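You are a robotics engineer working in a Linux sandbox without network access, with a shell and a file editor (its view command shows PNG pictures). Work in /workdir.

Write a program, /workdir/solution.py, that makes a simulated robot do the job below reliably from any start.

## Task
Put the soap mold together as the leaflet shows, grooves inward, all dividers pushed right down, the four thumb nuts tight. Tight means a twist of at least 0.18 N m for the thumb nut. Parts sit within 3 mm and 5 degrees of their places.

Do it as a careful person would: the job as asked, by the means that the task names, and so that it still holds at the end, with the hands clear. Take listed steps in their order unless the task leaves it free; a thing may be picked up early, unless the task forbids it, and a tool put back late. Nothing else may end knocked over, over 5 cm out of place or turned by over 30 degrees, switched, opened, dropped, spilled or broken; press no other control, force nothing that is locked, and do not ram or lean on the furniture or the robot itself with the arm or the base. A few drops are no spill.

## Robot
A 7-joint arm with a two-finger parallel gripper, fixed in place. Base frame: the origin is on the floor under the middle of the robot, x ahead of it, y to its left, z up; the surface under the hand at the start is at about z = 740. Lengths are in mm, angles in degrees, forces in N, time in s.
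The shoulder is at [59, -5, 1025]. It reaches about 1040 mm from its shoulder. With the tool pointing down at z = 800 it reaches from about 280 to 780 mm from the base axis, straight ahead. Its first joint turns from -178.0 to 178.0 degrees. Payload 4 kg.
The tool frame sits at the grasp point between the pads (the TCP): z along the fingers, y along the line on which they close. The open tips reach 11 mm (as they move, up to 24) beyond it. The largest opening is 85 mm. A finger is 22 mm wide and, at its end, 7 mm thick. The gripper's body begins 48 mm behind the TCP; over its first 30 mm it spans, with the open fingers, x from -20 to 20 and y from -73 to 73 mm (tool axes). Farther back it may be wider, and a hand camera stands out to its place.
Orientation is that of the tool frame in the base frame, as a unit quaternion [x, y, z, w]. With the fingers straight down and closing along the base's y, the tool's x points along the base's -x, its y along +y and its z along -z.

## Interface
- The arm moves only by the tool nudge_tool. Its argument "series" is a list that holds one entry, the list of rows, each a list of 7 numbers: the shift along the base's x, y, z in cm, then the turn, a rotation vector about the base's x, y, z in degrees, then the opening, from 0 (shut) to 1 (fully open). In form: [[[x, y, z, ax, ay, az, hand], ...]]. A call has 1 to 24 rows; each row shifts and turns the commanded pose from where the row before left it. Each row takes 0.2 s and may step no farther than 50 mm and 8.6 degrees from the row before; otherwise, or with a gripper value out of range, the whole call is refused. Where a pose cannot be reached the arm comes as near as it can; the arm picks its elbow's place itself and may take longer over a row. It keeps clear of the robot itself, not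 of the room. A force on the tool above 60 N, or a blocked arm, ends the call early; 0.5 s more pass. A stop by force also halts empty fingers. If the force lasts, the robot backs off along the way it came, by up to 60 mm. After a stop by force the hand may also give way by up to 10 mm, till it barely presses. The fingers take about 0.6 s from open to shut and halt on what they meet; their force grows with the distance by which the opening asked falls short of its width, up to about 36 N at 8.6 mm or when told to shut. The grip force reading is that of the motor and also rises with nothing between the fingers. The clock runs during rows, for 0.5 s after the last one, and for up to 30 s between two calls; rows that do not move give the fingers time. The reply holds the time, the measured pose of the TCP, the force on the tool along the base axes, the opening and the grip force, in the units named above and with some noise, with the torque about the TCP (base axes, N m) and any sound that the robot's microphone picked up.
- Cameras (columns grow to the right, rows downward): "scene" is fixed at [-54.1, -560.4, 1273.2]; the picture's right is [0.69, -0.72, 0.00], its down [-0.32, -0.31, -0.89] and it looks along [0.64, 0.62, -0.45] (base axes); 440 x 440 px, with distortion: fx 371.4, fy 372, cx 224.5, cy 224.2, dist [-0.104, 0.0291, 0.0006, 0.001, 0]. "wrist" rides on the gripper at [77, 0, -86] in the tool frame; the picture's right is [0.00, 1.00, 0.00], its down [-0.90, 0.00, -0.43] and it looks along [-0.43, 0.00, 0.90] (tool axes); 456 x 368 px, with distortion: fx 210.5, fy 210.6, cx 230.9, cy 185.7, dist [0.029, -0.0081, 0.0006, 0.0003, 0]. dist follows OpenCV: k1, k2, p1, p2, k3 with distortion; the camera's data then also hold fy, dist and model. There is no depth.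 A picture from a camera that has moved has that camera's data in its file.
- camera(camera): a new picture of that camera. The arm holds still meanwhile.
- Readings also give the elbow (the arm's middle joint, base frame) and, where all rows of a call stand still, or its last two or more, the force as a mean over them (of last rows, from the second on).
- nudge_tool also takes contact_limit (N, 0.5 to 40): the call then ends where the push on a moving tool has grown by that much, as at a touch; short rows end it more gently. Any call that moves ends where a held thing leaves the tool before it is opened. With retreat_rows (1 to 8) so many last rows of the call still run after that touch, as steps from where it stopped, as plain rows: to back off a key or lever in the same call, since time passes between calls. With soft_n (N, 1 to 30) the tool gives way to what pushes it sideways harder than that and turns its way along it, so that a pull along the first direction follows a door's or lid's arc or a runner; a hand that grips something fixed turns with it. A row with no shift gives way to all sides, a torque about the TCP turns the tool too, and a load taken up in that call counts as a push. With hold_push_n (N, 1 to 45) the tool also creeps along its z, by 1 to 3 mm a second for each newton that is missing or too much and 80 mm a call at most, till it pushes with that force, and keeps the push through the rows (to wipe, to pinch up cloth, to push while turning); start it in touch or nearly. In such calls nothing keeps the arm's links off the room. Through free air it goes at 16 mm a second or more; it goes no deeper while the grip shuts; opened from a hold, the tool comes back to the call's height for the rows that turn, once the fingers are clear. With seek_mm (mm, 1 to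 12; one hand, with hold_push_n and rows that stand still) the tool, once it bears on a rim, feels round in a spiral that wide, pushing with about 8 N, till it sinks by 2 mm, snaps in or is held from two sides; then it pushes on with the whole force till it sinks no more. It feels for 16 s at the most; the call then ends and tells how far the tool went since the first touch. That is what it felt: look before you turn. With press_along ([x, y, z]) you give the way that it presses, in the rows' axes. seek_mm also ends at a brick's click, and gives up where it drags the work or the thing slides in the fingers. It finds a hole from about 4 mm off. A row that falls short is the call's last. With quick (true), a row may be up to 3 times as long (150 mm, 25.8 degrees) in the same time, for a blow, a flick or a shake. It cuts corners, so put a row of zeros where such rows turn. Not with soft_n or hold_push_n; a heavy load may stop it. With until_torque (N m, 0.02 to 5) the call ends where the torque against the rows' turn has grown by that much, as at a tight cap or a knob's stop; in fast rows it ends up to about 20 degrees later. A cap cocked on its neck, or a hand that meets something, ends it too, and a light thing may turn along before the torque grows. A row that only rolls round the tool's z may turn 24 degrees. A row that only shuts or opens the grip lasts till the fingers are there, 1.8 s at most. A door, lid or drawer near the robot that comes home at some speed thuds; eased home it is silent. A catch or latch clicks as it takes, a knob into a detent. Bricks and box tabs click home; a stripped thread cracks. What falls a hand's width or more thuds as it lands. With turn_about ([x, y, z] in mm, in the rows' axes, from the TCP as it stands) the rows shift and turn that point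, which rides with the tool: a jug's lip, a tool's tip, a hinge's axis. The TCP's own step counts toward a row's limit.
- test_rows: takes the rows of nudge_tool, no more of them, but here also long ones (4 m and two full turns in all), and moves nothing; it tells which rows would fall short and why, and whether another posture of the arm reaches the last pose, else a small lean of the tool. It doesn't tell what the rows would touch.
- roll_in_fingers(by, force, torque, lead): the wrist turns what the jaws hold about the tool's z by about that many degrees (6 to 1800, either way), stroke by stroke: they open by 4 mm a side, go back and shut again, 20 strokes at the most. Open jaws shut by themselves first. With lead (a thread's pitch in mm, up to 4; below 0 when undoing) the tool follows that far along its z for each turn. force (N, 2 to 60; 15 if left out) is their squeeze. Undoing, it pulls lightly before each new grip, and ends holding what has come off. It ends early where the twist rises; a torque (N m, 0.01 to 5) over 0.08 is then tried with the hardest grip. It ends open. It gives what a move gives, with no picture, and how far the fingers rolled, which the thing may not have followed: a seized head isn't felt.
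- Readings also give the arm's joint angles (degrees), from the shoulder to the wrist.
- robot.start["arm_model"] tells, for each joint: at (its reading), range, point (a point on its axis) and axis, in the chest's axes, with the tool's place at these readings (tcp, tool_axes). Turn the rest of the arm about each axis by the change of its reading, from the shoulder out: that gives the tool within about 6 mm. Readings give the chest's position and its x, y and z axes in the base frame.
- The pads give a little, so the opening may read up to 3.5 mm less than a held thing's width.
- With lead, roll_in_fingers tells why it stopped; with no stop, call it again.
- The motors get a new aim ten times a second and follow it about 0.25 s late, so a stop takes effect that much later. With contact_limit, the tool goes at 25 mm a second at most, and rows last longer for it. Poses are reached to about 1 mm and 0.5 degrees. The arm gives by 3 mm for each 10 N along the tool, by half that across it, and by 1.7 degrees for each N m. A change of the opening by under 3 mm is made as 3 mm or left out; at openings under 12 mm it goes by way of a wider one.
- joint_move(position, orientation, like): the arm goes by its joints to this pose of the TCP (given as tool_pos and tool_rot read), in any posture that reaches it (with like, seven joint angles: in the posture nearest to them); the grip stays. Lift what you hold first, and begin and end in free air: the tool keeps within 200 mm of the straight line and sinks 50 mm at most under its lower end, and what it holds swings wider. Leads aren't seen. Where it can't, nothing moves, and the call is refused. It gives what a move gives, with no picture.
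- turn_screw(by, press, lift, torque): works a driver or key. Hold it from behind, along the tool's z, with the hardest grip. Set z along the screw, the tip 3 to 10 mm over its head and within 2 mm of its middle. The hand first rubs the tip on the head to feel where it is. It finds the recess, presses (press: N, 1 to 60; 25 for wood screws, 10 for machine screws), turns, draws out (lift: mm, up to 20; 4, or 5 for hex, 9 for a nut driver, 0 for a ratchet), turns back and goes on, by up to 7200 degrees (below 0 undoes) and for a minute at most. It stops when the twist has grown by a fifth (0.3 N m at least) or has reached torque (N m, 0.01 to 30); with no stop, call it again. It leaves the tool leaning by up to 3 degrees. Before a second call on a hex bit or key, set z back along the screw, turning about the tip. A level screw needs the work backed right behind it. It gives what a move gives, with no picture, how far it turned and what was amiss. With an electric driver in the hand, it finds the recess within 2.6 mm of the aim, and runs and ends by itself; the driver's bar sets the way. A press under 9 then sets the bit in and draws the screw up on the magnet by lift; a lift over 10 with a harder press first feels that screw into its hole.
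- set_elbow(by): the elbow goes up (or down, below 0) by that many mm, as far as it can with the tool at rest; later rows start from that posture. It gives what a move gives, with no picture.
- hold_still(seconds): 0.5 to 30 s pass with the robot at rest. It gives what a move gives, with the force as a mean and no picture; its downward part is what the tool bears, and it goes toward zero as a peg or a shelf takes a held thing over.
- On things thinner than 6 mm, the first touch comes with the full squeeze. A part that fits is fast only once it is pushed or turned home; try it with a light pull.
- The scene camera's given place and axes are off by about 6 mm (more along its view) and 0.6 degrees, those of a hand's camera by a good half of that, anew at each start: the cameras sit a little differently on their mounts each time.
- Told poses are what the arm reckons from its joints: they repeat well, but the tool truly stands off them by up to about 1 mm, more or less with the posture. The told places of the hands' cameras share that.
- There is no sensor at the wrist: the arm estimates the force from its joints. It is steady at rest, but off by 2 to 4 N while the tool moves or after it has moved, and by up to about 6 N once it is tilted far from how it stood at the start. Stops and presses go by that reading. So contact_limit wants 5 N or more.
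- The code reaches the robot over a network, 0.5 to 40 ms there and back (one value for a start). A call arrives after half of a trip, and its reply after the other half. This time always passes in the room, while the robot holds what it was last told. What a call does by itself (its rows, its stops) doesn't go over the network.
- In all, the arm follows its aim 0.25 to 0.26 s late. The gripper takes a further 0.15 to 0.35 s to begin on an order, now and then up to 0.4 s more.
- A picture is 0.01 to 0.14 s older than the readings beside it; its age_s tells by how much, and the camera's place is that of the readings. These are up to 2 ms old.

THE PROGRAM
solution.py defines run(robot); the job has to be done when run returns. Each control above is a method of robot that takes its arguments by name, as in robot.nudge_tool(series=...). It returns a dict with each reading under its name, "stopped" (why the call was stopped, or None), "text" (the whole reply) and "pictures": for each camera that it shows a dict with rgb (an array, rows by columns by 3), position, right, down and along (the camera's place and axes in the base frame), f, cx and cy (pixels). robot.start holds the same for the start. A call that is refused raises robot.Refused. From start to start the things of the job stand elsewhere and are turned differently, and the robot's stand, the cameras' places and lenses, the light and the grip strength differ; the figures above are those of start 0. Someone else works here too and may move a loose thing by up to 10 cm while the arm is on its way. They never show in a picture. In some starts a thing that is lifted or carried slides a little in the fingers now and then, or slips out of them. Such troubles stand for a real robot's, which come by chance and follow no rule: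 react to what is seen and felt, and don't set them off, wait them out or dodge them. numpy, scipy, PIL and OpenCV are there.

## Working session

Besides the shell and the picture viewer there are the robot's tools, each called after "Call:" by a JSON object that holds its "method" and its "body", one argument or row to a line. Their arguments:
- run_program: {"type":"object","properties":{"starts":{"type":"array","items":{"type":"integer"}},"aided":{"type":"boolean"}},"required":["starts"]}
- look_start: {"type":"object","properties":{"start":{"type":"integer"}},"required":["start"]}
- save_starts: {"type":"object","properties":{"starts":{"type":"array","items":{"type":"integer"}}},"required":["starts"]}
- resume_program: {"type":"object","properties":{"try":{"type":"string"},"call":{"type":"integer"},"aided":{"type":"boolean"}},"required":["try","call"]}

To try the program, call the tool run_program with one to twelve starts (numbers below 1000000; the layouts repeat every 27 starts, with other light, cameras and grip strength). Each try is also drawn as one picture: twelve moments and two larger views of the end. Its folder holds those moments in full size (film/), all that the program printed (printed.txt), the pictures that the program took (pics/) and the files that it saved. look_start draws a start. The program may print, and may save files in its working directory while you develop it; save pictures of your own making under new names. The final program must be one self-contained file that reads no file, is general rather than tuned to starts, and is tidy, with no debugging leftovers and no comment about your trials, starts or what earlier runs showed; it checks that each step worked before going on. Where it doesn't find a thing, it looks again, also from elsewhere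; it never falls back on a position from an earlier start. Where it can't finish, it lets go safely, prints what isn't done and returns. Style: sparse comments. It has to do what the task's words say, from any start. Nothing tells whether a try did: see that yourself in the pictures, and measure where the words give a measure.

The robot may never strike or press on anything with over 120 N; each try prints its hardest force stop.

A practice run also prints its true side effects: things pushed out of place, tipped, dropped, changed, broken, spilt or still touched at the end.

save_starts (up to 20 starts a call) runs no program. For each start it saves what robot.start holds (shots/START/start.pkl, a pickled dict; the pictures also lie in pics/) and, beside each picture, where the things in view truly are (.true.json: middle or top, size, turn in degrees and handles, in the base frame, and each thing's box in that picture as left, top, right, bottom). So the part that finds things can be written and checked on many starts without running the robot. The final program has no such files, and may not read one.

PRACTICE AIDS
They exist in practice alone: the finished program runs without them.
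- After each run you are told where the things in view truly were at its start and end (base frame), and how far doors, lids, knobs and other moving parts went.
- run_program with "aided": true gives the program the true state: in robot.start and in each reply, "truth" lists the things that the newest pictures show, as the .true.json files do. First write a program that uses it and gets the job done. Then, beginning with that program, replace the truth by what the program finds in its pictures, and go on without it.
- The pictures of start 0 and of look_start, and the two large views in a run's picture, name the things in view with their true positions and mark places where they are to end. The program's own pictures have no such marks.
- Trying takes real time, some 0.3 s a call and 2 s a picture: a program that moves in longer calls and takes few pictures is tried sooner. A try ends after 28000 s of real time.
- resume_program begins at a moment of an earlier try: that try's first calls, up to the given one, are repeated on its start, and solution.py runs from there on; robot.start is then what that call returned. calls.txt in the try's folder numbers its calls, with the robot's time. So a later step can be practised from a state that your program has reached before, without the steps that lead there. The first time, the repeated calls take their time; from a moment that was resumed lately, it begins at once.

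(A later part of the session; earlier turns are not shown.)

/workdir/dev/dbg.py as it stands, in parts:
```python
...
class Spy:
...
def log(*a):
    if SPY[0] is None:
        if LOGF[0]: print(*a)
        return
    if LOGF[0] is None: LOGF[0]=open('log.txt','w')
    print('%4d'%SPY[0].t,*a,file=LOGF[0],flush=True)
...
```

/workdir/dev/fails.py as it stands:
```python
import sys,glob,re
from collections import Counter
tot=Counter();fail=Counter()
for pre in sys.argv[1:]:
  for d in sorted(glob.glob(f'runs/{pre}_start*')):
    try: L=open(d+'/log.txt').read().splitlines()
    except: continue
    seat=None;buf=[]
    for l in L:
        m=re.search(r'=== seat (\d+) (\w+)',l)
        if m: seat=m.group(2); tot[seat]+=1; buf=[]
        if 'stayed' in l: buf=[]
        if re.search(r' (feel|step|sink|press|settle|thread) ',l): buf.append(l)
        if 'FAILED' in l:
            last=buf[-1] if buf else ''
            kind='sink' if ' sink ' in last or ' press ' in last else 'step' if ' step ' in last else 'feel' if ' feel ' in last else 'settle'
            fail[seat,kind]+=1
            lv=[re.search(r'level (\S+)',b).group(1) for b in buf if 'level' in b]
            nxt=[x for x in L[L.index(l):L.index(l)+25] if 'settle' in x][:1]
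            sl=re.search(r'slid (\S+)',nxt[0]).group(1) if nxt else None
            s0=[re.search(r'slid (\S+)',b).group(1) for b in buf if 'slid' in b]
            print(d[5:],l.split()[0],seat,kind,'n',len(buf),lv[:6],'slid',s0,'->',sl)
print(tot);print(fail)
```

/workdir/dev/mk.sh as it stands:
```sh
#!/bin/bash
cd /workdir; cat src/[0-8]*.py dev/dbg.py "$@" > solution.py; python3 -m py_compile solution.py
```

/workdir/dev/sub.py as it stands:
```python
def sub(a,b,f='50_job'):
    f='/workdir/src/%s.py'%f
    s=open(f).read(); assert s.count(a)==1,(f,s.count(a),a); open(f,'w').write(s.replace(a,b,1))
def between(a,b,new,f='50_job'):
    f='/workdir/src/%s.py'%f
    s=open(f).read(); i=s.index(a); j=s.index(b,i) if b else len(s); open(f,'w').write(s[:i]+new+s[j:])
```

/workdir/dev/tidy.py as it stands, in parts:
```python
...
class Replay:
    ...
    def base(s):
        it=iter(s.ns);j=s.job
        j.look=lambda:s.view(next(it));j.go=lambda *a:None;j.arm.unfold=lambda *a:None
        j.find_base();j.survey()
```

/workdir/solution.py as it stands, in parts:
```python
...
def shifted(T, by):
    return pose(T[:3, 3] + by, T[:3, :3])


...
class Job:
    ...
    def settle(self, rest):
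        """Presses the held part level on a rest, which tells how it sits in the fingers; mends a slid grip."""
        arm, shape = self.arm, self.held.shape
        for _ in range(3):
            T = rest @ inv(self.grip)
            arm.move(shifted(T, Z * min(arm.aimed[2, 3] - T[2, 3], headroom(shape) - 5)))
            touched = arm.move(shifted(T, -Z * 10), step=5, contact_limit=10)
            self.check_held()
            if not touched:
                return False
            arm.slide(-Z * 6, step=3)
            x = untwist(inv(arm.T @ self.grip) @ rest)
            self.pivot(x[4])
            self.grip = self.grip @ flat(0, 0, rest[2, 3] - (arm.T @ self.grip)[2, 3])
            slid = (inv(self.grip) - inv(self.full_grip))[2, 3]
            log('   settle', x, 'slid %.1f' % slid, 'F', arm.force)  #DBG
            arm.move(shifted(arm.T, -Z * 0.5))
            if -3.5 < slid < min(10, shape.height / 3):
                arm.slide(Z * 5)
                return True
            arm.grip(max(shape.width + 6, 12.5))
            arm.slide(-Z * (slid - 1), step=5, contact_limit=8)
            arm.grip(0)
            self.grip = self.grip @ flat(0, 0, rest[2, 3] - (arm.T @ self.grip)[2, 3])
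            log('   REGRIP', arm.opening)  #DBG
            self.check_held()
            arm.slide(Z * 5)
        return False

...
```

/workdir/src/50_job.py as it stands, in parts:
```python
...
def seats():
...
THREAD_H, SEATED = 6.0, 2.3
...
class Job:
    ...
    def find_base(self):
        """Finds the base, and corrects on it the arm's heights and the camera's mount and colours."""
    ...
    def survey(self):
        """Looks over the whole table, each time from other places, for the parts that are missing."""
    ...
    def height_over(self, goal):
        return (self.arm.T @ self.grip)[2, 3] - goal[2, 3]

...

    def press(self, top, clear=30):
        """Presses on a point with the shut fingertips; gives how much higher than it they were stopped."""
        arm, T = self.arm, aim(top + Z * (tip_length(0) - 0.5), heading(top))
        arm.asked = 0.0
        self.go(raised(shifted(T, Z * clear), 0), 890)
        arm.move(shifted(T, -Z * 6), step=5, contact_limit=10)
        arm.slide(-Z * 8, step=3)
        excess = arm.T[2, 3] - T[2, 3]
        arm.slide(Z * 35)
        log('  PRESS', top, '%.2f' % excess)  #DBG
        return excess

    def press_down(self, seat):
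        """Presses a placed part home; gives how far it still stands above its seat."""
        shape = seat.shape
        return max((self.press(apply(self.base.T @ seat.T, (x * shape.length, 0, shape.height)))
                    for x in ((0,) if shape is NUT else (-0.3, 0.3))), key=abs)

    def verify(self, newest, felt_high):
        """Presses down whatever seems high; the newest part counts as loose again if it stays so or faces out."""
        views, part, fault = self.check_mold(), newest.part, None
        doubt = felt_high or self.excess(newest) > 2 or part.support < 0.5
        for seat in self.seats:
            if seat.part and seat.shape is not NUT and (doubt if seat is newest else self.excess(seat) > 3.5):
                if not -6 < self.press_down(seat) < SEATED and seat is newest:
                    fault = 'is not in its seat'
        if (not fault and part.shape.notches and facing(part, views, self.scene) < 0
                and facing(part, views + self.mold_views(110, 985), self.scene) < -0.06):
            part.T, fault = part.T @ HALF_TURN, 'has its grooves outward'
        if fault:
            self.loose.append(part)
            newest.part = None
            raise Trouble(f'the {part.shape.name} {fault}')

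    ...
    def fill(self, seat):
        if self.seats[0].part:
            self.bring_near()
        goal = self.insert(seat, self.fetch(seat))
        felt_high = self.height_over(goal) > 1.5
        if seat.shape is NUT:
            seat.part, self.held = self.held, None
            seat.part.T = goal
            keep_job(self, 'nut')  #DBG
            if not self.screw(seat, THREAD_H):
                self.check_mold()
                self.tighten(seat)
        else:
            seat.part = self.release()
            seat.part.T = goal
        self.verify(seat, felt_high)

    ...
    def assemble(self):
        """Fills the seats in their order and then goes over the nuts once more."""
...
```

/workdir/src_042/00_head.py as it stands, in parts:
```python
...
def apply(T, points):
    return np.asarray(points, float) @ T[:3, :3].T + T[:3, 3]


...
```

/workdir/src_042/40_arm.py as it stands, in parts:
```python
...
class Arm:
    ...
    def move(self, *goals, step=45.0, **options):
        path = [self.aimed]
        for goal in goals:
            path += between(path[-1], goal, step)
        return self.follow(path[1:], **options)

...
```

```bash
cd /workdir && cat > /tmp/ed.py <<'EOF'
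exec(open('/workdir/dev/sub.py').read())
sub('''    def press_down(self, seat):
        """Presses a placed part home; gives how far it still stands above its seat."""
        shape = seat.shape
        return max((self.press(apply(self.base.T @ seat.T, (x * shape.length, 0, shape.height)))
''','''    def press_down(self, seat, height=0.0):
        """Presses home a placed part that may stand this high over its seat; gives how high it still stands."""
        shape = seat.shape
        return max((self.press(apply(self.base.T @ seat.T, (x * shape.length, 0, shape.height)), 30 + height)
''')
sub('''    def press(self, top, clear=30):''','''    def press(self, top, clear):''')
sub('''    def verify(self, newest, felt_high):''','''    def verify(self, newest, felt_height):''')
sub('''        doubt = felt_high or self''','''        doubt = felt_height > 1.5 or self''')
sub('''self.press_down(seat) < SEATED and seat is newest''','''self.press_down(seat, felt_height) < SEATED and seat is newest''')
sub('''        felt_high = self.height_over(goal) > 1.5
''','''        height = max(0.0, self.height_over(goal))
''')
sub('''self.verify(seat, felt_high)''','''self.verify(seat, height)''')
EOF
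python3 /tmp/ed.py && cat > dev/e43.py <<'EOF'

def run(robot):
    robot = Spy(robot)
    job = Job(robot)
    try:
        job.find_base(); job.survey()
        fill = job.fill
        def f(seat):
            if job.seats.index(seat) > 5: raise KeyboardInterrupt
            fill(seat)
        job.fill = f
        job.assemble()
    except KeyboardInterrupt:
        print('six in')
    except Exception as e:
        log('TROUBLE', traceback.format_exc()); print('stopped', e)
EOF
dev/mk.sh dev/e43.py
```

```text
(no output)
```

Call:
{"method": "run_program", "body": {
  "starts": [51,57,583,578,579,584,585,586],
  "aided": true
}}

```text
start 51: the program ran to its end; ended at 495 s after 308 calls; force stops 0; side effects: none; picture: runs/043_start51/film.png
truly, at the start (base frame, mm): mold base middle [713.0, 68.0, 793.0], turned -90.0 degrees; grooved side middle [678.0, 268.0, 771.0], turned -180.0 degrees; mold end middle [678.0, 378.0, 771.0], turned -180.0 degrees; long divider middle [678.0, -132.0, 771.0], turned 0.0 degrees; clamp batten middle [757.0, 558.0, 745.0], turned -87.0 degrees; grooved side middle [642.0, 338.0, 771.0], turned -4.0 degrees; mold end middle [678.0, 423.0, 771.0], turned 0.0 degrees; long divider middle [678.0, -170.0, 771.0], turned 0.0 degrees; clamp batten middle [675.0, -396.0, 752.0], turned 51.0 degrees; cross divider middle [678.0, -208.0, 771.0], turned 0.0 degrees; cross divider middle [678.0, -246.0, 771.0], turned 0.0 degrees; cross divider middle [678.0, -284.0, 771.0], turned 0.0 degrees; thumb nut middle [480.0, 185.0, 747.0], turned -57.0 degrees; thumb nut middle [565.0, 111.0, 756.0], turned 82.0 degrees; thumb nut middle [544.0, 8.0, 756.0], turned 21.0 degrees; thumb nut middle [484.0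, -23.0, 747.0], turned -91.0 degrees
truly, at the end (base frame, mm): mold base middle [636.0, 68.0, 793.0], turned -90.0 degrees; grooved side middle [543.0, 67.0, 789.0], turned -90.0 degrees; mold end middle [636.0, 183.0, 789.0], turned -179.0 degrees; long divider middle [665.0, 67.0, 789.0], turned 91.0 degrees; clamp batten middle [757.0, 558.0, 745.0], turned -87.0 degrees; grooved side middle [729.0, 68.0, 789.0], turned 90.0 degrees; mold end middle [639.0, -48.0, 789.0], turned 0.0 degrees; long divider middle [610.0, 66.0, 789.0], turned 91.0 degrees; clamp batten middle [675.0, -397.0, 752.0], turned 51.0 degrees; cross divider middle [678.0, -208.0, 771.0], turned 0.0 degrees; cross divider middle [678.0, -246.0, 771.0], turned 0.0 degrees; cross divider middle [678.0, -284.0, 771.0], turned 0.0 degrees; thumb nut middle [480.0, 185.0, 747.0], turned -57.0 degrees; thumb nut middle [568.0, 265.0, 756.0], turned 81.0 degrees; thumb nut middle [538.0, -221.0, 756.0], turned 22.0 degrees; thumb nut middle [484.0, -23.0, 747.0], turned -91.0 degrees
six in

start 57: the program ran to its end; ended at 486 s after 301 calls; force stops 0; side effects: none; picture: runs/043_start57/film.png
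truly, at the start (base frame, mm): mold base middle [655.0, 132.0, 793.0], turned -92.0 degrees; grooved side middle [626.0, 333.0, 771.0], turned 178.0 degrees; mold end middle [629.0, 443.0, 771.0], turned 178.0 degrees; long divider middle [614.0, -67.0, 771.0], turned -2.0 degrees; clamp batten middle [611.0, 621.0, 745.0], turned -90.0 degrees; grooved side middle [628.0, 388.0, 771.0], turned -2.0 degrees; mold end middle [631.0, 488.0, 771.0], turned -2.0 degrees; long divider middle [613.0, -105.0, 771.0], turned -2.0 degrees; clamp batten middle [607.0, -279.0, 754.0], turned -92.0 degrees; cross divider middle [611.0, -143.0, 771.0], turned -2.0 degrees; cross divider middle [610.0, -181.0, 771.0], turned -2.0 degrees; cross divider middle [609.0, -219.0, 771.0], turned -2.0 degrees; thumb nut middle [528.0, 254.0, 756.0], turned -175.0 degrees; thumb nut middle [463.0, 205.0, 756.0], turned 62.0 degrees; thumb nut middle [474.0, 147.0, 756.0], turned -97.0 degrees; thumb nut middle [492.0, 32.0, 756.0], turned -92.0 degrees
truly, at the end (base frame, mm): mold base middle [613.0, 134.0, 793.0], turned -91.0 degrees; grooved side middle [520.0, 135.0, 789.0], turned -91.0 degrees; mold end middle [613.0, 250.0, 789.0], turned 179.0 degrees; long divider middle [639.0, 135.0, 789.0], turned 89.0 degrees; clamp batten middle [611.0, 621.0, 745.0], turned -90.0 degrees; grooved side middle [705.0, 133.0, 789.0], turned 89.0 degrees; mold end middle [609.0, 19.0, 789.0], turned -1.0 degrees; long divider middle [583.0, 134.0, 789.0], turned 89.0 degrees; clamp batten middle [607.0, -279.0, 754.0], turned -92.0 degrees; cross divider middle [611.0, -143.0, 771.0], turned -2.0 degrees; cross divider middle [610.0, -181.0, 771.0], turned -2.0 degrees; cross divider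 middle [609.0, -219.0, 771.0], turned -2.0 degrees; thumb nut middle [485.0, 327.0, 756.0], turned -177.0 degrees; thumb nut middle [463.0, 205.0, 756.0], turned 62.0 degrees; thumb nut middle [474.0, 147.0, 756.0], turned -97.0 degrees; thumb nut middle [481.0, -153.0, 756.0], turned -53.0 degrees
six in

start 583: the program ran to its end; ended at 550 s after 338 calls; force stops 0; side effects: none; picture: runs/043_start583/film.png
truly, at the start (base frame, mm): mold base middle [700.0, 96.0, 793.0], turned -90.0 degrees; grooved side middle [665.0, 296.0, 771.0], turned 180.0 degrees; mold end middle [665.0, 406.0, 771.0], turned 180.0 degrees; long divider middle [665.0, -104.0, 771.0], turned 0.0 degrees; clamp batten middle [703.0, 528.0, 754.0], turned 111.0 degrees; grooved side middle [665.0, 351.0, 771.0], turned 0.0 degrees; mold end middle [665.0, 451.0, 771.0], turned 0.0 degrees; long divider middle [665.0, -142.0, 771.0], turned 0.0 degrees; clamp batten middle [721.0, -381.0, 752.0], turned -14.0 degrees; cross divider middle [665.0, -180.0, 771.0], turned 0.0 degrees; cross divider middle [665.0, -218.0, 771.0], turned 0.0 degrees; cross divider middle [665.0, -256.0, 771.0], turned 0.0 degrees; thumb nut middle [570.0, 250.0, 756.0], turned -170.0 degrees; thumb nut middle [567.0, 167.0, 756.0], turned -168.0 degrees; thumb nut middle [553.0, 49.0, 756.0], turned -8.0 degrees; thumb nut middle [485.0, -24.0, 750.0], turned -123.0 degrees
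truly, at the end (base frame, mm): mold base middle [629.0, 95.0, 793.0], turned -90.0 degrees; grooved side middle [536.0, 94.0, 789.0], turned -90.0 degrees; mold end middle [627.0, 209.0, 789.0], turned -180.0 degrees; long divider middle [657.0, 94.0, 789.0], turned 91.0 degrees; clamp batten middle [703.0, 528.0, 754.0], turned 111.0 degrees; grooved side middle [721.0, 95.0, 789.0], turned 90.0 degrees; mold end middle [631.0, -21.0, 789.0], turned 0.0 degrees; long divider middle [601.0, 93.0, 789.0], turned 91.0 degrees; clamp batten middle [721.0, -382.0, 752.0], turned -14.0 degrees; cross divider middle [665.0, -180.0, 771.0], turned 0.0 degrees; cross divider middle [665.0, -218.0, 771.0], turned 0.0 degrees; cross divider middle [665.0, -256.0, 771.0], turned 0.0 degrees; thumb nut middle [525.0, 416.0, 756.0], turned -170.0 degrees; thumb nut middle [526.0, 294.0, 756.0], turned -127.0 degrees; thumb nut middle [524.0, -196.0, 756.0], turned -8.0 degrees; thumb nut middle [485.0, -24.0, 749.0], turned -123.0 degrees
six in

start 578: the program ran to its end; ended at 505 s after 318 calls; force stops 0; side effects: none; picture: runs/043_start578/film.png
truly, at the start (base frame, mm): mold base middle [711.0, 103.0, 793.0], turned -89.0 degrees; grooved side middle [672.0, 302.0, 771.0], turned -179.0 degrees; mold end middle [670.0, 412.0, 771.0], turned -179.0 degrees; long divider middle [679.0, -98.0, 771.0], turned 1.0 degrees; clamp batten middle [633.0, 517.0, 754.0], turned -91.0 degrees; grooved side middle [671.0, 357.0, 771.0], turned 1.0 degrees; mold end middle [670.0, 457.0, 771.0], turned 1.0 degrees; long divider middle [680.0, -136.0, 771.0], turned 1.0 degrees; clamp batten middle [654.0, -394.0, 751.0], turned -27.0 degrees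; cross divider middle [680.0, -174.0, 771.0], turned 1.0 degrees; cross divider middle [681.0, -212.0, 771.0], turned 1.0 degrees; cross divider middle [682.0, -250.0, 771.0], turned 1.0 degrees; thumb nut middle [518.0, 197.0, 756.0], turned 110.0 degrees; thumb nut middle [550.0, 135.0, 756.0], turned -89.0 degrees; thumb nut middle [482.0, 97.0, 747.0], turned 158.0 degrees; thumb nut middle [537.0, 53.0, 756.0], turned -96.0 degrees
truly, at the end (base frame, mm): mold base middle [630.0, 101.0, 793.0], turned -89.0 degrees; grooved side middle [537.0, 99.0, 789.0], turned -89.0 degrees; mold end middle [628.0, 216.0, 789.0], turned -179.0 degrees; long divider middle [658.0, 100.0, 789.0], turned 91.0 degrees; clamp batten middle [633.0, 517.0, 754.0], turned -91.0 degrees; grooved side middle [723.0, 103.0, 789.0], turned 91.0 degrees; mold end middle [632.0, -15.0, 789.0], turned 1.0 degrees; long divider middle [602.0, 99.0, 789.0], turned 91.0 degrees; clamp batten middle [654.0, -394.0, 751.0], turned -27.0 degrees; cross divider middle [680.0, -174.0, 771.0], turned 1.0 degrees; cross divider middle [681.0, -212.0, 771.0], turned 1.0 degrees; cross divider middle [682.0, -250.0, 771.0], turned 1.0 degrees; thumb nut middle [530.0, 419.0, 756.0], turned 112.0 degrees; thumb nut middle [533.0, 298.0, 756.0], turned -48.0 degrees; thumb nut middle [482.0, 97.0, 747.0], turned 158.0 degrees; thumb nut middle [540.0, -180.0, 756.0], turned -95.0 degrees
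six in

start 579: the program ran to its end; ended at 469 s after 287 calls; force stops 0; side effects: none; picture: runs/043_start579/film.png
truly, at the start (base frame, mm): mold base middle [558.0, 189.0, 793.0], turned -90.0 degrees; grooved side middle [522.0, 389.0, 771.0], turned -180.0 degrees; mold end middle [522.0, 499.0, 771.0], turned -180.0 degrees; long divider middle [523.0, -11.0, 771.0], turned 0.0 degrees; clamp batten middle [437.0, 640.0, 751.0], turned -93.0 degrees; grooved side middle [522.0, 444.0, 771.0], turned 0.0 degrees; mold end middle [522.0, 544.0, 771.0], turned 0.0 degrees; long divider middle [523.0, -49.0, 771.0], turned 0.0 degrees; clamp batten middle [579.0, -233.0, 754.0], turned 89.0 degrees; cross divider middle [524.0, -87.0, 771.0], turned 0.0 degrees; cross divider middle [524.0, -125.0, 771.0], turned 0.0 degrees; cross divider middle [524.0, -163.0, 771.0], turned 0.0 degrees; thumb nut middle [365.0, 265.0, 756.0], turned -29.0 degrees; thumb nut middle [331.0, 208.0, 747.0], turned -156.0 degrees; thumb nut middle [386.0, 143.0, 756.0], turned 99.0 degrees; thumb nut middle [332.0, 136.0, 747.0], turned -7.0 degrees
truly, at the end (base frame, mm): mold base middle [558.0, 190.0, 793.0], turned -90.0 degrees; grooved side middle [466.0, 189.0, 789.0], turned -90.0 degrees; mold end middle [558.0, 305.0, 789.0], turned -179.0 degrees; long divider middle [587.0, 190.0, 789.0], turned 90.0 degrees; clamp batten middle [437.0, 641.0, 751.0], turned -92.0 degrees; grooved side middle [651.0, 191.0, 789.0], turned 90.0 degrees; mold end middle [559.0, 75.0, 789.0], turned 1.0 degrees; long divider middle [530.0, 191.0, 789.0], turned 90.0 degrees; clamp batten middle [579.0, -233.0, 754.0], turned 89.0 degrees;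 cross divider middle [524.0, -87.0, 771.0], turned 0.0 degrees; cross divider middle [524.0, -125.0, 771.0], turned 0.0 degrees; cross divider middle [524.0, -163.0, 771.0], turned 0.0 degrees; thumb nut middle [365.0, 266.0, 756.0], turned -29.0 degrees; thumb nut middle [331.0, 208.0, 747.0], turned -156.0 degrees; thumb nut middle [386.0, 144.0, 756.0], turned 99.0 degrees; thumb nut middle [332.0, 136.0, 747.0], turned -7.0 degrees
six in

start 584: the program ran to its end; ended at 403 s after 256 calls; force stops 0; side effects: none; picture: runs/043_start584/film.png
truly, at the start (base frame, mm): mold base middle [600.0, 146.0, 793.0], turned -90.0 degrees; grooved side middle [565.0, 346.0, 771.0], turned 180.0 degrees; mold end middle [565.0, 456.0, 771.0], turned 180.0 degrees; long divider middle [565.0, -54.0, 771.0], turned 0.0 degrees; clamp batten middle [498.0, 622.0, 745.0], turned -98.0 degrees; grooved side middle [565.0, 401.0, 771.0], turned 0.0 degrees; mold end middle [565.0, 501.0, 771.0], turned 0.0 degrees; long divider middle [565.0, -92.0, 771.0], turned 0.0 degrees; clamp batten middle [593.0, -329.0, 752.0], turned 147.0 degrees; cross divider middle [565.0, -130.0, 771.0], turned 0.0 degrees; cross divider middle [565.0, -168.0, 771.0], turned 0.0 degrees; cross divider middle [565.0, -206.0, 771.0], turned 0.0 degrees; thumb nut middle [418.0, 290.0, 756.0], turned -133.0 degrees; thumb nut middle [385.0, 184.0, 750.0], turned -116.0 degrees; thumb nut middle [414.0, 117.0, 756.0], turned -159.0 degrees; thumb nut middle [458.0, 47.0, 756.0], turned 35.0 degrees
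truly, at the end (base frame, mm): mold base middle [600.0, 146.0, 793.0], turned -90.0 degrees; grooved side middle [507.0, 146.0, 789.0], turned -90.0 degrees; mold end middle [599.0, 262.0, 789.0], turned -180.0 degrees; long divider middle [628.0, 146.0, 789.0], turned 90.0 degrees; clamp batten middle [498.0, 622.0, 745.0], turned -98.0 degrees; grooved side middle [693.0, 147.0, 789.0], turned 90.0 degrees; mold end middle [599.0, 31.0, 789.0], turned 0.0 degrees; long divider middle [571.0, 145.0, 789.0], turned 90.0 degrees; clamp batten middle [593.0, -329.0, 752.0], turned 147.0 degrees; cross divider middle [565.0, -130.0, 771.0], turned 0.0 degrees; cross divider middle [565.0, -168.0, 771.0], turned 0.0 degrees; cross divider middle [565.0, -206.0, 771.0], turned 0.0 degrees; thumb nut middle [418.0, 290.0, 756.0], turned -133.0 degrees; thumb nut middle [385.0, 184.0, 749.0], turned -116.0 degrees; thumb nut middle [414.0, 117.0, 756.0], turned -159.0 degrees; thumb nut middle [458.0, 47.0, 756.0], turned 35.0 degrees
six in

start 585: the program ran to its end; ended at 500 s after 314 calls; force stops 0; side effects: none; picture: runs/043_start585/film.png
truly, at the start (base frame, mm): mold base middle [618.0, 122.0, 793.0], turned 89.0 degrees; grooved side middle [565.0, 346.0, 771.0], turned -180.0 degrees; mold end middle [565.0, 456.0, 771.0], turned -180.0 degrees; long divider middle [565.0, -54.0, 771.0], turned 0.0 degrees; clamp batten middle [642.0, 613.0, 751.0], turned 118.0 degrees; grooved side middle [565.0, 401.0, 771.0], turned 0.0 degrees; mold end middle [565.0, 501.0, 771.0], turned 0.0 degrees; long divider middle [565.0, -92.0, 771.0], turned 0.0 degrees; clamp batten middle [568.0, -327.0, 751.0], turned -53.0 degrees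; cross divider middle [565.0, -130.0, 771.0], turned 0.0 degrees; cross divider middle [565.0, -168.0, 771.0], turned 0.0 degrees; cross divider middle [565.0, -206.0, 771.0], turned 0.0 degrees; thumb nut middle [385.0, 203.0, 750.0], turned -152.0 degrees; thumb nut middle [409.0, 154.0, 756.0], turned -176.0 degrees; thumb nut middle [424.0, 87.0, 756.0], turned -143.0 degrees; thumb nut middle [432.0, 30.0, 756.0], turned 110.0 degrees
truly, at the end (base frame, mm): mold base middle [599.0, 123.0, 793.0], turned 89.0 degrees; grooved side middle [506.0, 126.0, 789.0], turned -91.0 degrees; mold end middle [603.0, 239.0, 789.0], turned 179.0 degrees; long divider middle [628.0, 123.0, 789.0], turned 89.0 degrees; clamp batten middle [642.0, 614.0, 751.0], turned 118.0 degrees; grooved side middle [692.0, 122.0, 789.0], turned 89.0 degrees; mold end middle [598.0, 8.0, 789.0], turned -1.0 degrees; long divider middle [573.0, 123.0, 789.0], turned 89.0 degrees; clamp batten middle [568.0, -327.0, 751.0], turned -53.0 degrees; cross divider middle [565.0, -130.0, 771.0], turned 0.0 degrees; cross divider middle [565.0, -168.0, 771.0], turned 0.0 degrees; cross divider middle [565.0, -206.0, 771.0], turned 0.0 degrees; thumb nut middle [385.0, 203.0, 749.0], turned -152.0 degrees; thumb nut middle [409.0, 154.0, 756.0], turned -176.0 degrees; thumb nut middle [424.0, 87.0, 756.0], turned -143.0 degrees; thumb nut middle [432.0, 30.0, 756.0], turned 110.0 degrees
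six in

start 586: the program ran to its end; ended at 410 s after 256 calls; force stops 0; side effects: none; picture: runs/043_start586/film.png
truly, at the start (base frame, mm): mold base middle [600.0, 96.0, 793.0], turned -90.0 degrees; grooved side middle [565.0, 296.0, 771.0], turned 180.0 degrees; mold end middle [565.0, 406.0, 771.0], turned 180.0 degrees; long divider middle [565.0, -104.0, 771.0], turned 0.0 degrees; clamp batten middle [592.0, 530.0, 754.0], turned -87.0 degrees; grooved side middle [565.0, 351.0, 771.0], turned 0.0 degrees; mold end middle [565.0, 451.0, 771.0], turned 0.0 degrees; long divider middle [565.0, -142.0, 771.0], turned 0.0 degrees; clamp batten middle [555.0, -402.0, 750.0], turned 131.0 degrees; cross divider middle [565.0, -180.0, 771.0], turned 0.0 degrees; cross divider middle [565.0, -218.0, 771.0], turned 0.0 degrees; cross divider middle [565.0, -256.0, 771.0], turned 0.0 degrees; thumb nut middle [385.0, 277.0, 749.0], turned -158.0 degrees; thumb nut middle [386.0, 126.0, 752.0], turned -42.0 degrees; thumb nut middle [466.0, 109.0, 756.0], turned 165.0 degrees; thumb nut middle [419.0, -18.0, 756.0], turned 81.0 degrees
truly, at the end (base frame, mm): mold base middle [601.0, 96.0, 793.0], turned -90.0 degrees; grooved side middle [508.0, 96.0, 789.0], turned -90.0 degrees; mold end middle [599.0, 211.0, 789.0], turned -180.0 degrees; long divider middle [628.0, 96.0, 789.0], turned 90.0 degrees; clamp batten middle [592.0, 530.0, 754.0], turned -87.0 degrees; grooved side middle [693.0, 96.0, 789.0], turned 90.0 degrees; mold end middle [600.0, -19.0, 789.0], turned 0.0 degrees; long divider middle [571.0, 95.0, 789.0], turned 90.0 degrees; clamp batten middle [555.0, -403.0, 750.0], turned 131.0 degrees; cross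 divider middle [565.0, -180.0, 771.0], turned 0.0 degrees; cross divider middle [565.0, -218.0, 771.0], turned 0.0 degrees; cross divider middle [565.0, -256.0, 771.0], turned 0.0 degrees; thumb nut middle [385.0, 277.0, 749.0], turned -158.0 degrees; thumb nut middle [386.0, 126.0, 751.0], turned -40.0 degrees; thumb nut middle [445.0, 181.0, 756.0], turned 164.0 degrees; thumb nut middle [419.0, -18.0, 756.0], turned 81.0 degrees
six in
```

```bash
cd /workdir; python3 dev/fails.py 043; for d in runs/043_*; do echo $d $(grep -c ' feel ' $d/log.txt) $(grep -E 'RETRY|HOOKED|PRESS' $d/log.txt | cut -c1-70 | tr '\n' ';'); done; for d in runs/042_*; do echo $d $(awk '/=== seat 6/{exit} / feel /{n++} END{print n}' $d/log.txt); done
```

```text
043_start579 425 long feel n 18 [] slid ['-0.6'] -> -0.2
043_start583 381 end settle n 0 [] slid [] -> -0.4
043_start585 291 end settle n 0 [] slid [] -> -2.3
Counter({'side': 17, 'end': 16, 'long': 16, 'cross': 8})
Counter({('end', 'settle'): 2, ('long', 'feel'): 1})
runs/043_start51 39 43 PRESS [716.27 70.07 767.43] 2.77;
runs/043_start57 32 44 PRESS [655.49 131.96 767.02] -0.12;
runs/043_start578 32 41 PRESS [711.74 102.03 766.98] 0.42;
runs/043_start579 49 41 PRESS [557.93 189.37 766.98] -0.18;
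runs/043_start583 42 42 PRESS [701.21 95.66 766.98] 0.02;
runs/043_start584 32 43 PRESS [600.23 146.1 766.94] -0.24;
runs/043_start585 33 42 PRESS [618.62 122.08 767. ] -0.00; 191 RETRY a part slipped out of the fingers ;
runs/043_start586 32 42 PRESS [599.45 96.15 767.01] -0.11;
runs/042_start51 57
runs/042_start57 63
runs/042_start578 39
runs/042_start579 46
runs/042_start580 32
runs/042_start581 32
runs/042_start582 32
runs/042_start583 46
```

```bash
cd /workdir && show(){ echo "== $1"; awk -v a=$2 -v b=$3 '{t=$1+0} t>=a && t<=b' runs/$1/log.txt | grep -vE ' view |cand ' | cut -c1-190; }; show 043_start583 360 420; show 043_start585 270 330; show 043_start579 375 428
```

```text
== 043_start583
 362    LAG [-0.21 -0.89 -3.77  0.05  0.4  -0.27]
 364   near end [665.4 451.  751.7] yaw 0.25 rp [0.4 0.6] sup 0.82/317 | true d [ 0.7 -0.1  3.2] yaw 0 tilt 0 1.0
 364   slid end [665.4 451.  751.7] yaw 0.25 rp [0.4 0.6] sup 0.82/317 | true d [ 0.7 -0.1  3.2] yaw 0 tilt 0
 364    facing 0.38
 364   level end [666.2 451.  749.5] yaw 0.16 rp [ 0. -0.] sup 0.87/317 | true d [ 1.2 -0.1  1. ] yaw 0 tilt 0 0.3
 364   plan [ -1.5    0.    37.51   0.   -10.     0.  ] 26.0
 367   above end [666.6 450.4 750.4] yaw -0.00 rp [ 0.1 -0. ] sup 0.87/92 | true d [ 1.6 -0.7  1.9] yaw 0 tilt 0
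 367   found end [666.3 450.4 749.9] yaw 0.10 rp [ 0.1 -0. ] sup 0.86/409 | true d [ 1.3 -0.6  1.4] yaw 0 tilt 0
 372   gripped [664.4  450.3  786.88] err [-0.42 -0.06 -0.56] [ 0.02  0.02 -0.09] F [-2.0, 2.6, -0.3] [-0.24, -0.14, -0.11] w 10.0 39.7 
 377    true {'name': 'mold end', 'centre': [633.0, -8.0, 876.0], 'size': [173.0, 10.0, 45.0], 'yaw': 1.0, 'tilt': 0, 'foot_top_z': [854.0, 899.0]} mine [634.02  -8.26 877.53]
 377   stayed mold [631.6  95.1 749. ] yaw -89.24 rp [0. 0.] sup 0.72/341 | true d [ 1.5 -0.9  0. ] yaw -89 tilt 0 moved [ 0.29 -0.32  0.    0.02  0.02 -0.11]
 381    FAILED {'name': 'mold end', 'centre': [633.0, -8.0, 876.0], 'size': [173.0, 10.0, 45.0], 'yaw': 1.0, 'tilt': 0, 'foot_top_z': [854.0, 899.0]} mine [634.02  -8.26 877.53]
 385   track mold [631.6  94.3 749.1] yaw -88.81 rp [-0.  0.] sup 0.65/1858 | true d [ 1.6 -1.7  0.1] yaw -89 tilt 0 moved [ 1.13 -0.28  0.04 -0.04  0.02  0.33]
 385    base base [631.5  95.1 749. ] yaw -89.09 rp [-0. -0.] sup 0.86/416 | true d [ 1.5 -0.9 -0. ] yaw -89 tilt 0
 385    high 0.9/0.86 0.9/0.86 0.1/0.93
 394    settle [ 0.68  0.83 -0.12  0.28 -0.82  0.45] slid -0.4 F [-1.5 -0.1  9.8]
 399    true {'name': 'mold end', 'centre': [631.0, -9.0, 878.0], 'size': [173.0, 10.0, 45.0], 'yaw': 1.0, 'tilt': 1, 'foot_top_z': [854.0, 901.0]} mine [632.52  -8.63 877.8 ]
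 399   stayed mold [631.5  95.4 749. ] yaw -89.15 rp [-0.  0.] sup 0.82/287 | true d [ 1.5 -0.6 -0. ] yaw -89 tilt 0 moved [-0.29 -0.02  0.01 -0.02  0.01 -0.06]
 404     feel 45.0 1 -3.3 [1. 0.] lag [ 1.2  -0.34] F [ 0.4  1.  -0.7]
 405     feel 45.0 1 -6.0 [1. 0.] lag [ 1.13 -0.84] F [ 0.8  1.8 -1.2]
 407     feel 45.0 0 -3.3 [-3.  0.] lag [ 1.43 -1.15] F [ 3.1  1.3 -1. ]
 408     feel 45.0 0 -6.0 [-3.  0.] lag [ 2.4  -1.11] F [ 4.1  1.3 -2. ]
 411     feel 45.0 0 -3.3 [-3.8  0.5] lag [ 2.16 -1.45] F [ 3.2  0.9 -2.3]
 413     feel 45.0 0 -3.3 [-3.8 -0.5] lag [ 1.99 -1.68] F [ 3.1  2.4 -2. ]
 416     feel 45.0 0 -3.3 [-4.8  0. ] lag [ 2.04 -1.92] F [ 4.7  2.2 -3. ]
 418     feel 45.0 0 -3.3 [-4.  2.] lag [6.48 0.89] F [0.  1.1 3.9]
== 043_start585
 274   near end [565.3 456.7 748.8] yaw 179.95 rp [ 0.3 -0.4] sup 0.79/259 | true d [0.4 0.8 0.3] yaw 180 tilt 0 1.0
 274   slid end [565.3 456.7 748.8] yaw 179.95 rp [ 0.3 -0.4] sup 0.79/259 | true d [0.4 0.8 0.3] yaw 180 tilt 0
 274    facing 0.22
 274   level end [565.3 457.  748.9] yaw 179.92 rp [ 0. -0.] sup 0.81/261 | true d [0.3 1.  0.4] yaw 180 tilt 0 0.3
 274   plan [  0.     0.    35.95   0.     0.   180.  ] 26.0
 279   above end [565.8 456.8 749.1] yaw 179.86 rp [ 0.  -0.1] sup 0.92/112 | true d [0.8 0.8 0.6] yaw 180 tilt 0
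 279   found end [565.8 456.8 749.1] yaw 179.88 rp [ 0. -0.] sup 0.84/374 | true d [0.8 0.8 0.6] yaw 180 tilt 0
 283   gripped [565.9 456.4 785.9] err [ 0.11 -0.41  0.89] [ 0.14 -0.04  0.23] F [1.6, -0.4, 1.4] [0.08, 0.22, -0.1] w 10.0 33.7 
 287    true {'name': 'mold end', 'centre': [601.0, 225.0, 879.0], 'size': [173.0, 10.0, 45.0], 'yaw': 179.0, 'tilt': 0, 'foot_top_z': [856.0, 902.0]} mine [601.84 224.63 878.56]
 287   stayed mold [599.5 122.3 749. ] yaw -91.26 rp [-0.  0.] sup 0.80/176 | true d [ 0.5  0.3 -0. ] yaw 89 tilt 0 moved [ 0.07  0.2   0.   -0.01  0.    0.01]
 291    FAILED {'name': 'mold end', 'centre': [601.0, 225.0, 879.0], 'size': [173.0, 10.0, 45.0], 'yaw': 179.0, 'tilt': 0, 'foot_top_z': [856.0, 902.0]} mine [601.84 224.63 878.56]
 297   track mold [599.7 122.3 749. ] yaw -91.16 rp [-0.  0.] sup 0.71/1622 | true d [ 0.7  0.3 -0. ] yaw 89 tilt 0 moved [-0.01  0.42 -0.01 -0.01  0.03  0.11]
 297    base base [599.8 122.6 749. ] yaw -91.32 rp [-0.  0.] sup 0.78/511 | true d [ 0.8  0.6 -0. ] yaw 89 tilt 0
 297    high -0.3/0.88 -0.3/0.87
 306    settle [ 0.45 -1.15  3.22  0.08 -0.2  -0.18] slid -2.3 F [-1.3 -2.2 13.2]
 311    true {'name': 'mold end', 'centre': [601.0, 225.0, 879.0], 'size': [173.0, 10.0, 45.0], 'yaw': 179.0, 'tilt': 0, 'foot_top_z': [856.0, 901.0]} mine [601.82 224.7  878.89]
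 311   stayed mold [599.6 122.1 749. ] yaw -91.33 rp [-0. -0.] sup 0.82/160 | true d [ 0.6  0.1 -0. ] yaw 89 tilt 0 moved [ 0.45 -0.18  0.01 -0.   -0.01 -0.01]
 316     feel 45.0 0 -3.3 [-1.  0.] lag [ 0.06 -0.26] F [0.9 1.5 0.1]
 317     feel 45.0 0 -6.0 [-1.  0.] lag [ 0.02 -0.22] F [1.7 0.3 0.3]
 320     feel 45.0 1 -3.3 [3. 0.] lag [-0.18  0.19] F [5.5 0.9 0.2]
 320     feel 45.0 1 -6.0 [3. 0.] lag [-0.02  0.62] F [ 3.4 -0.6  0.3]
 322     step 33.0 rock 0 lag [-0.27 -0.33] F [ 1.7 -0.3  0.8]
 326     sink (0, 0) level 0.1 lag [3.95 4.25] F [ 0.1 -1.   6.4]
 327     press level -0.0 lag [9.9 9.9] F [-2.6 -3.  16.6]
== 043_start579
 375   gripped [525.   -49.2  784.98] err [ 0.69 -0.74  0.43] [-0.27 -0.24 -0.07] F [1.2, -0.9, -0.3] [0.16, 0.08, 0.02] w 4.1 23.3 
 382    true {'name': 'long divider', 'centre': [468.0, 187.0, 879.0], 'size': [226.0, 4.0, 45.0], 'yaw': 90.0, 'tilt': 0, 'foot_top_z': [857.0, 902.0]} mine [467.69 188.23 878.59]
 382   stayed mold [557.9 190.  749.1] yaw -89.92 rp [ 0. -0.] sup 0.74/402 | true d [-0.1  1.   0.1] yaw -90 tilt 0 moved [-0.73 -0.8   0.01  0.   -0.   -0.02]
 387    settle [0.39 0.81 1.   0.08 0.01 0.21] slid -0.6 F [-1.3 -3.6 12.6]
 393     feel 45.0 0 -3.3 [-0.75  0.  ] lag [-0.38 -0.42] F [ 0.9 -0.4 -0.5]
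 394     feel 45.0 0 -6.0 [-0.75  0.  ] lag [-0.16 -0.04] F [-0.4  0.  -0.4]
 397     feel 45.0 1 -3.3 [1.5 0. ] lag [-0.34  2.37] F [-0.4 -2.8  2.6]
 399     feel 45.0 1 -3.3 [2.3 0.5] lag [-0.36  2.19] F [-0.3 -4.6  2.2]
 402     feel 45.0 1 -3.3 [ 2.3 -0.5] lag [-0.6   2.03] F [-1.6 -4.3  2.6]
 404     feel 45.0 1 -3.3 [3.3 0. ] lag [-1.    2.24] F [ 1.2 -4.1  2.1]
 407     feel 45.0 1 -3.3 [2.5 2. ] lag [-0.77  1.19] F [ 2.  -3.2  0.5]
 407     feel 45.0 1 -6.0 [2.5 2. ] lag [-0.11  2.93] F [ 1.6 -2.6  1.7]
 410     feel 45.0 1 -3.3 [ 2.5 -2. ] lag [-1.    1.83] F [-0.5 -4.8  1.9]
 413     feel 45.0 1 -3.3 [4.3 0.5] lag [-0.64  1.46] F [ 0.6 -6.1  0.9]
 413     feel 45.0 1 -6.0 [4.3 0.5] lag [-0.06  3.48] F [-0.4 -5.3  2.9]
 416     feel 45.0 1 -3.3 [ 3.7 -2. ] lag [-1.54  1.97] F [ 0.6 -5.8  0.7]
 418     feel 45.0 1 -3.3 [3.7 2. ] lag [-0.84  1.46] F [ 1.  -4.9  0.7]
 419     feel 45.0 1 -6.0 [3.7 2. ] lag [0.14 2.88] F [ 1.1 -5.5  3.6]
 422     feel 45.0 1 -3.3 [0.5 0. ] lag [0.2  1.21] F [ 0.9 -2.1  3.4]
 422     feel 45.0 1 -6.0 [0.5 0. ] lag [0.36 2.45] F [ 1.2 -1.3  3.4]
 425     feel 45.0 1 -3.3 [5.3 0. ] lag [-1.29  1.91] F [ 0.2 -7.7  2.2]
 425    FAILED {'name': 'long divider', 'centre': [468.0, 187.0, 879.0], 'size': [226.0, 4.0, 45.0], 'yaw': 90.0, 'tilt': 0, 'foot_top_z': [857.0, 902.0]} mine [467.69 188.23 878.59]
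```

```bash
cd /workdir && cat > /tmp/ed.py <<'EOF'
exec(open('/workdir/dev/sub.py').read())
sub('''touched = arm.move(shifted(T, -Z * 10), step=5, contact_limit=10)''','''touched = arm.move(shifted(T, -Z * 15), step=5, contact_limit=10)''')
EOF
python3 /tmp/ed.py; dev/final.sh; awk 'length>120{print FILENAME": "FNR": "length}' solution.py; python3 -m pyflakes solution.py 2>&1 | head; python3 - <<'EOF'
import re,ast
s=open('/workdir/solution.py').read();t=ast.parse(s)
names=[n.name for n in ast.walk(t) if isinstance(n,(ast.FunctionDef,ast.ClassDef))]+[x.id for n in t.body if isinstance(n,ast.Assign) for tg in n.targets for x in ast.walk(tg) if isinstance(x,ast.Name)]
print([n for n in names if len(re.findall(r'\b%s\b'%n,s))<2])
print([l for l in s.splitlines() if '#' in l])
EOF
cat src/40_arm.py
```

```text
423:# log(green / red), log(blue / green), least and greatest brightness; a batten looks paler where it glares
771:            lights = [np.log(view.colours(apply(rival.T, notch), scene) + 5).mean(1) for notch in part.shape.notches]
  2214  14492 110061 solution.py
python3.13: No module named pyflakes
['run']
['# ---------------------------------------------------------------- shapes', "# A part's origin is the middle of its underside; x runs along it and its grooves face +y.", "# in the frame of the board's top, whose y points away from the robot", '# ---------------------------------------------------------------- edge fitting', '# ---------------------------------------------------------------- searching', '# log(green / red), log(blue / green), least and greatest brightness; a batten looks paler where it glares', '# rough height of the top of a loose part, and how loosely it may lie (mm and degrees)', '    # blur takes about a millimetre off a patch', '# ----------------------------------------------------------------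 arm', '# ---------------------------------------------------------------- grasps and viewpoints', '# half width and thickness of a finger from this far behind its tip', '# distances behind the TCP and radii of balls that enclose the wrist', "# the hand's pose in a part's frame before and after the pads have squared the part, and the opening that it needs", '# ---------------------------------------------------------------- the mold', '# offsets (along the part, away from the blocked tip; across it) that are tried in turn', '# offsets through which a tip is swung on a rim until it drops in', '    # ------------------------------------------------------------ moving and looking', '    # ------------------------------------------------------------ picking and laying down', '        # the pads square the part and set it in the middle; only in their plane is it as it was seen', '    # ------------------------------------------------------------ seating', '    # ------------------------------------------------------------ nuts', '    # ------------------------------------------------------------ steps']

# ---------------------------------------------------------------- arm

DOWN = np.diag([1.0, -1.0, -1.0])
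SHOULDER = np.array([60.0, 0.0, 1025.0])
UPPER_ARM, FOREARM, WRIST_TO_TCP = 420.8, 314.3, 309.5
FULL_OPENING, WRIST_BEND = 85.0, 112.0
ROW_UNITS = np.array([10, 10, 10, 1, 1, 1])
OUT_OF_REACH, LEANT = 'out of reach', 'leant on'


class Trouble(Exception):
    """A step did not work."""


class Dropped(Trouble):
    """A part has left the fingers."""


def aim(p, side=0.0, lean=0.0):
    """A hand pose pointing down with its camera toward heading `side`, leaning toward the camera."""
    return pose(p, turn(Z * side) @ turn(-Y * lean) @ DOWN)


def wrist_of(T):
    return T[:3, 3] - WRIST_TO_TCP * T[:3, 2] - SHOULDER


def lean_and_roll(T):
    """The hand's lean as a rotation vector, and its roll measured from the arm's own heading."""
    axis = np.cross(-Z, T[:3, 2])
    lean = unit(axis) * np.degrees(np.arctan2(norm(axis), -T[2, 2]))
    return lean, wrap(heading(turn(-lean) @ T[:3, 0]) - heading(wrist_of(T)))


def elbow_angles(w):
    """The upper arm's angle from upright and the elbow's bend for this place of the wrist."""
    d = min(norm(w), UPPER_ARM + FOREARM - 1)
    bend = 180 - np.degrees(np.arccos((UPPER_ARM ** 2 + FOREARM ** 2 - d * d) / (2 * UPPER_ARM * FOREARM)))
    lift = np.degrees(np.arccos((UPPER_ARM ** 2 + d * d - FOREARM ** 2) / (2 * UPPER_ARM * d)))
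    return 90 - np.degrees(np.arcsin(w[2] / norm(w))) - lift, bend


def reachable(T, stretch=726.0):
    w = wrist_of(T)
    if not (248 < norm(w) < stretch and norm(w[:2]) > 150):
        return False
    slope = np.radians(sum(elbow_angles(w)))
    forearm = np.r_[np.sin(slope) * unit(w[:2]), np.cos(slope)]
    return forearm @ T[:3, 2] > np.cos(np.radians(WRIST_BEND)) and abs(lean_and_roll(T)[1]) < 160 - 50 * abs(T[2, 1])


def elbow_up(T):
    """Joint angles near those that reach T with the elbow on top."""
    w = wrist_of(T)
    (upper, bend), (lean, roll) = elbow_angles(w), lean_and_roll(T)
    return [float(a) for a in (heading(w), upper, 0, bend, 0, 180 - upper - bend - norm(lean), roll)]


def difference(A, B):
    return np.r_[B[:3, 3] - A[:3, 3], rotvec(B[:3, :3] @ A[:3, :3].T)]


def between(A, B, step, angle=8.0):
    """Poses from A to B, easing in and out; the wrist never rolls through its stop."""
    (lean_a, roll_a), (lean_b, roll_b) = lean_and_roll(A), lean_and_roll(B)
    side_a, side_b = roll_a + heading(wrist_of(A)), roll_b + heading(wrist_of(B))
    size = max(norm(B[:3, 3] - A[:3, 3]) / step, (norm(lean_b - lean_a) + abs(side_b - side_a)) / angle)
    count = max(1, int(np.ceil(size)))
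    paces = np.r_[0.5, np.ones(count - 1), 0.5] if count > 1 else np.ones(1)
    return [pose(A[:3, 3] + s * (B[:3, 3] - A[:3, 3]),
                 turn(lean_a + s * (lean_b - lean_a)) @ turn(Z * (side_a + s * (side_b - side_a))) @ DOWN)
            for s in np.cumsum(paces) / paces.sum()]


class Arm:
    def __init__(self, robot):
        self.robot, self.reading = robot, robot.start
        self.asked, self.datum = FULL_OPENING, 0.0
        self.aimed = self.T
        picture = robot.start['pictures']['wrist']
        u, _, vt = np.linalg.svd(np.array([picture[k] for k in ('right', 'down', 'along')], float).T)
        self.mount = inv(self.T) @ pose(picture['position'], u @ vt)

    @property
    def T(self):
        return pose(self.reading['tool_pos'] - Z * self.datum, Rotation.from_quat(self.reading['tool_rot']).as_matrix())

    @property
    def opening(self):
        return self.reading['grip_width']

    force = property(lambda self: np.array(self.reading['contact_force']))  #DBG
    def call(self, control, **arguments):
        try:
            self.reading = control(**arguments)
        except self.robot.Refused as refusal:
            raise Trouble(f'a move was refused ({refusal})') from refusal

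    def zero(self, excess):
        """Takes into account that the heights read so far were this much too great."""
        self.datum, self.aimed = self.datum + excess, shifted(self.aimed, -Z * excess)

    def look(self):
        return View(self.robot.camera(camera='wrist')['pictures']['wrist'], self.T, self.opening, self.mount)

    def follow(self, path, **options):
        """Runs through these poses, one a row; tells why the arm was stopped, if it was."""
        for i in range(0, len(path), 24):
            rows, end = [], self.aimed
            for T in path[i:i + 24]:
                row = np.round(difference(end, T) / ROW_UNITS, 2)
                end = pose(end[:3, 3] + 10 * row[:3], turn(row[3:]) @ end[:3, :3])
                rows.append([float(v) for v in (*row, self.asked / FULL_OPENING)])
            self.call(self.robot.nudge_tool, series=[rows], **options)
            remarks = (remark for remark in (LEANT, OUT_OF_REACH) if remark in self.reading['text'])
            stop = self.reading['stopped'] or next(remarks, None)
            self.aimed = self.T if stop else end
            if stop:
                if 'left the tool' in stop:
                    raise Dropped('a part slipped out of the fingers')
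                return stop
        return None

    def move(self, *goals, step=45.0, **options):
        path = [self.aimed]
        for goal in goals:
            path += between(path[-1], goal, step)
        return self.follow(path[1:], **options)

    def slide(self, by, step=45.0, **options):
        return self.move(shifted(self.aimed, by), step=step, **options)

    def grip(self, opening):
        self.asked = float(np.clip(opening, 0, FULL_OPENING))
        self.follow([self.aimed])

    def spin(self, by):
        """Turns the hand on the spot, to the left as seen from above."""
        start = self.aimed
        return self.follow([start @ flat(0, 0, 0, -a) for a in np.linspace(0, by, int(abs(by) / 8) + 2)[1:]])

    def roll(self, by, torque):
        """Screws what is between the fingers and unwinds the wrist; gives the angle rolled and why it stopped."""
        self.call(self.robot.roll_in_fingers, by=by, force=15, torque=torque, lead=float(np.sign(by)))
        self.aimed, self.asked = self.T, self.opening
        rolled, stop, wrist = (self.reading[key] for key in ('fingers rolled', 'stopped', 'joint angles'))
        log('  roll', by, rolled, stop, self.T[:3, 3], lean_and_roll(self.T)[1], wrist)  #DBG
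        self.spin(np.clip(wrist[6], -100, 100) - wrist[6])
        return rolled, stop

    def unfold(self, T):
        """Goes to T by the joints, into the posture with the elbow on top."""
        self.call(self.robot.joint_move, position=[float(v) for v in T[:3, 3] + Z * self.datum], like=elbow_up(T),
                  orientation=[float(v) for v in Rotation.from_matrix(T[:3, :3]).as_quat()])
        self.aimed = self.T if self.reading['stopped'] else T
```

```bash
cd /workdir && rm -rf src_044 && cp -r src src_044 && cp solution.py /workdir/dev/final_044.py; md5sum solution.py
```

```text
6a20f2815434d761fb5cfea6b6468f3b  solution.py
```

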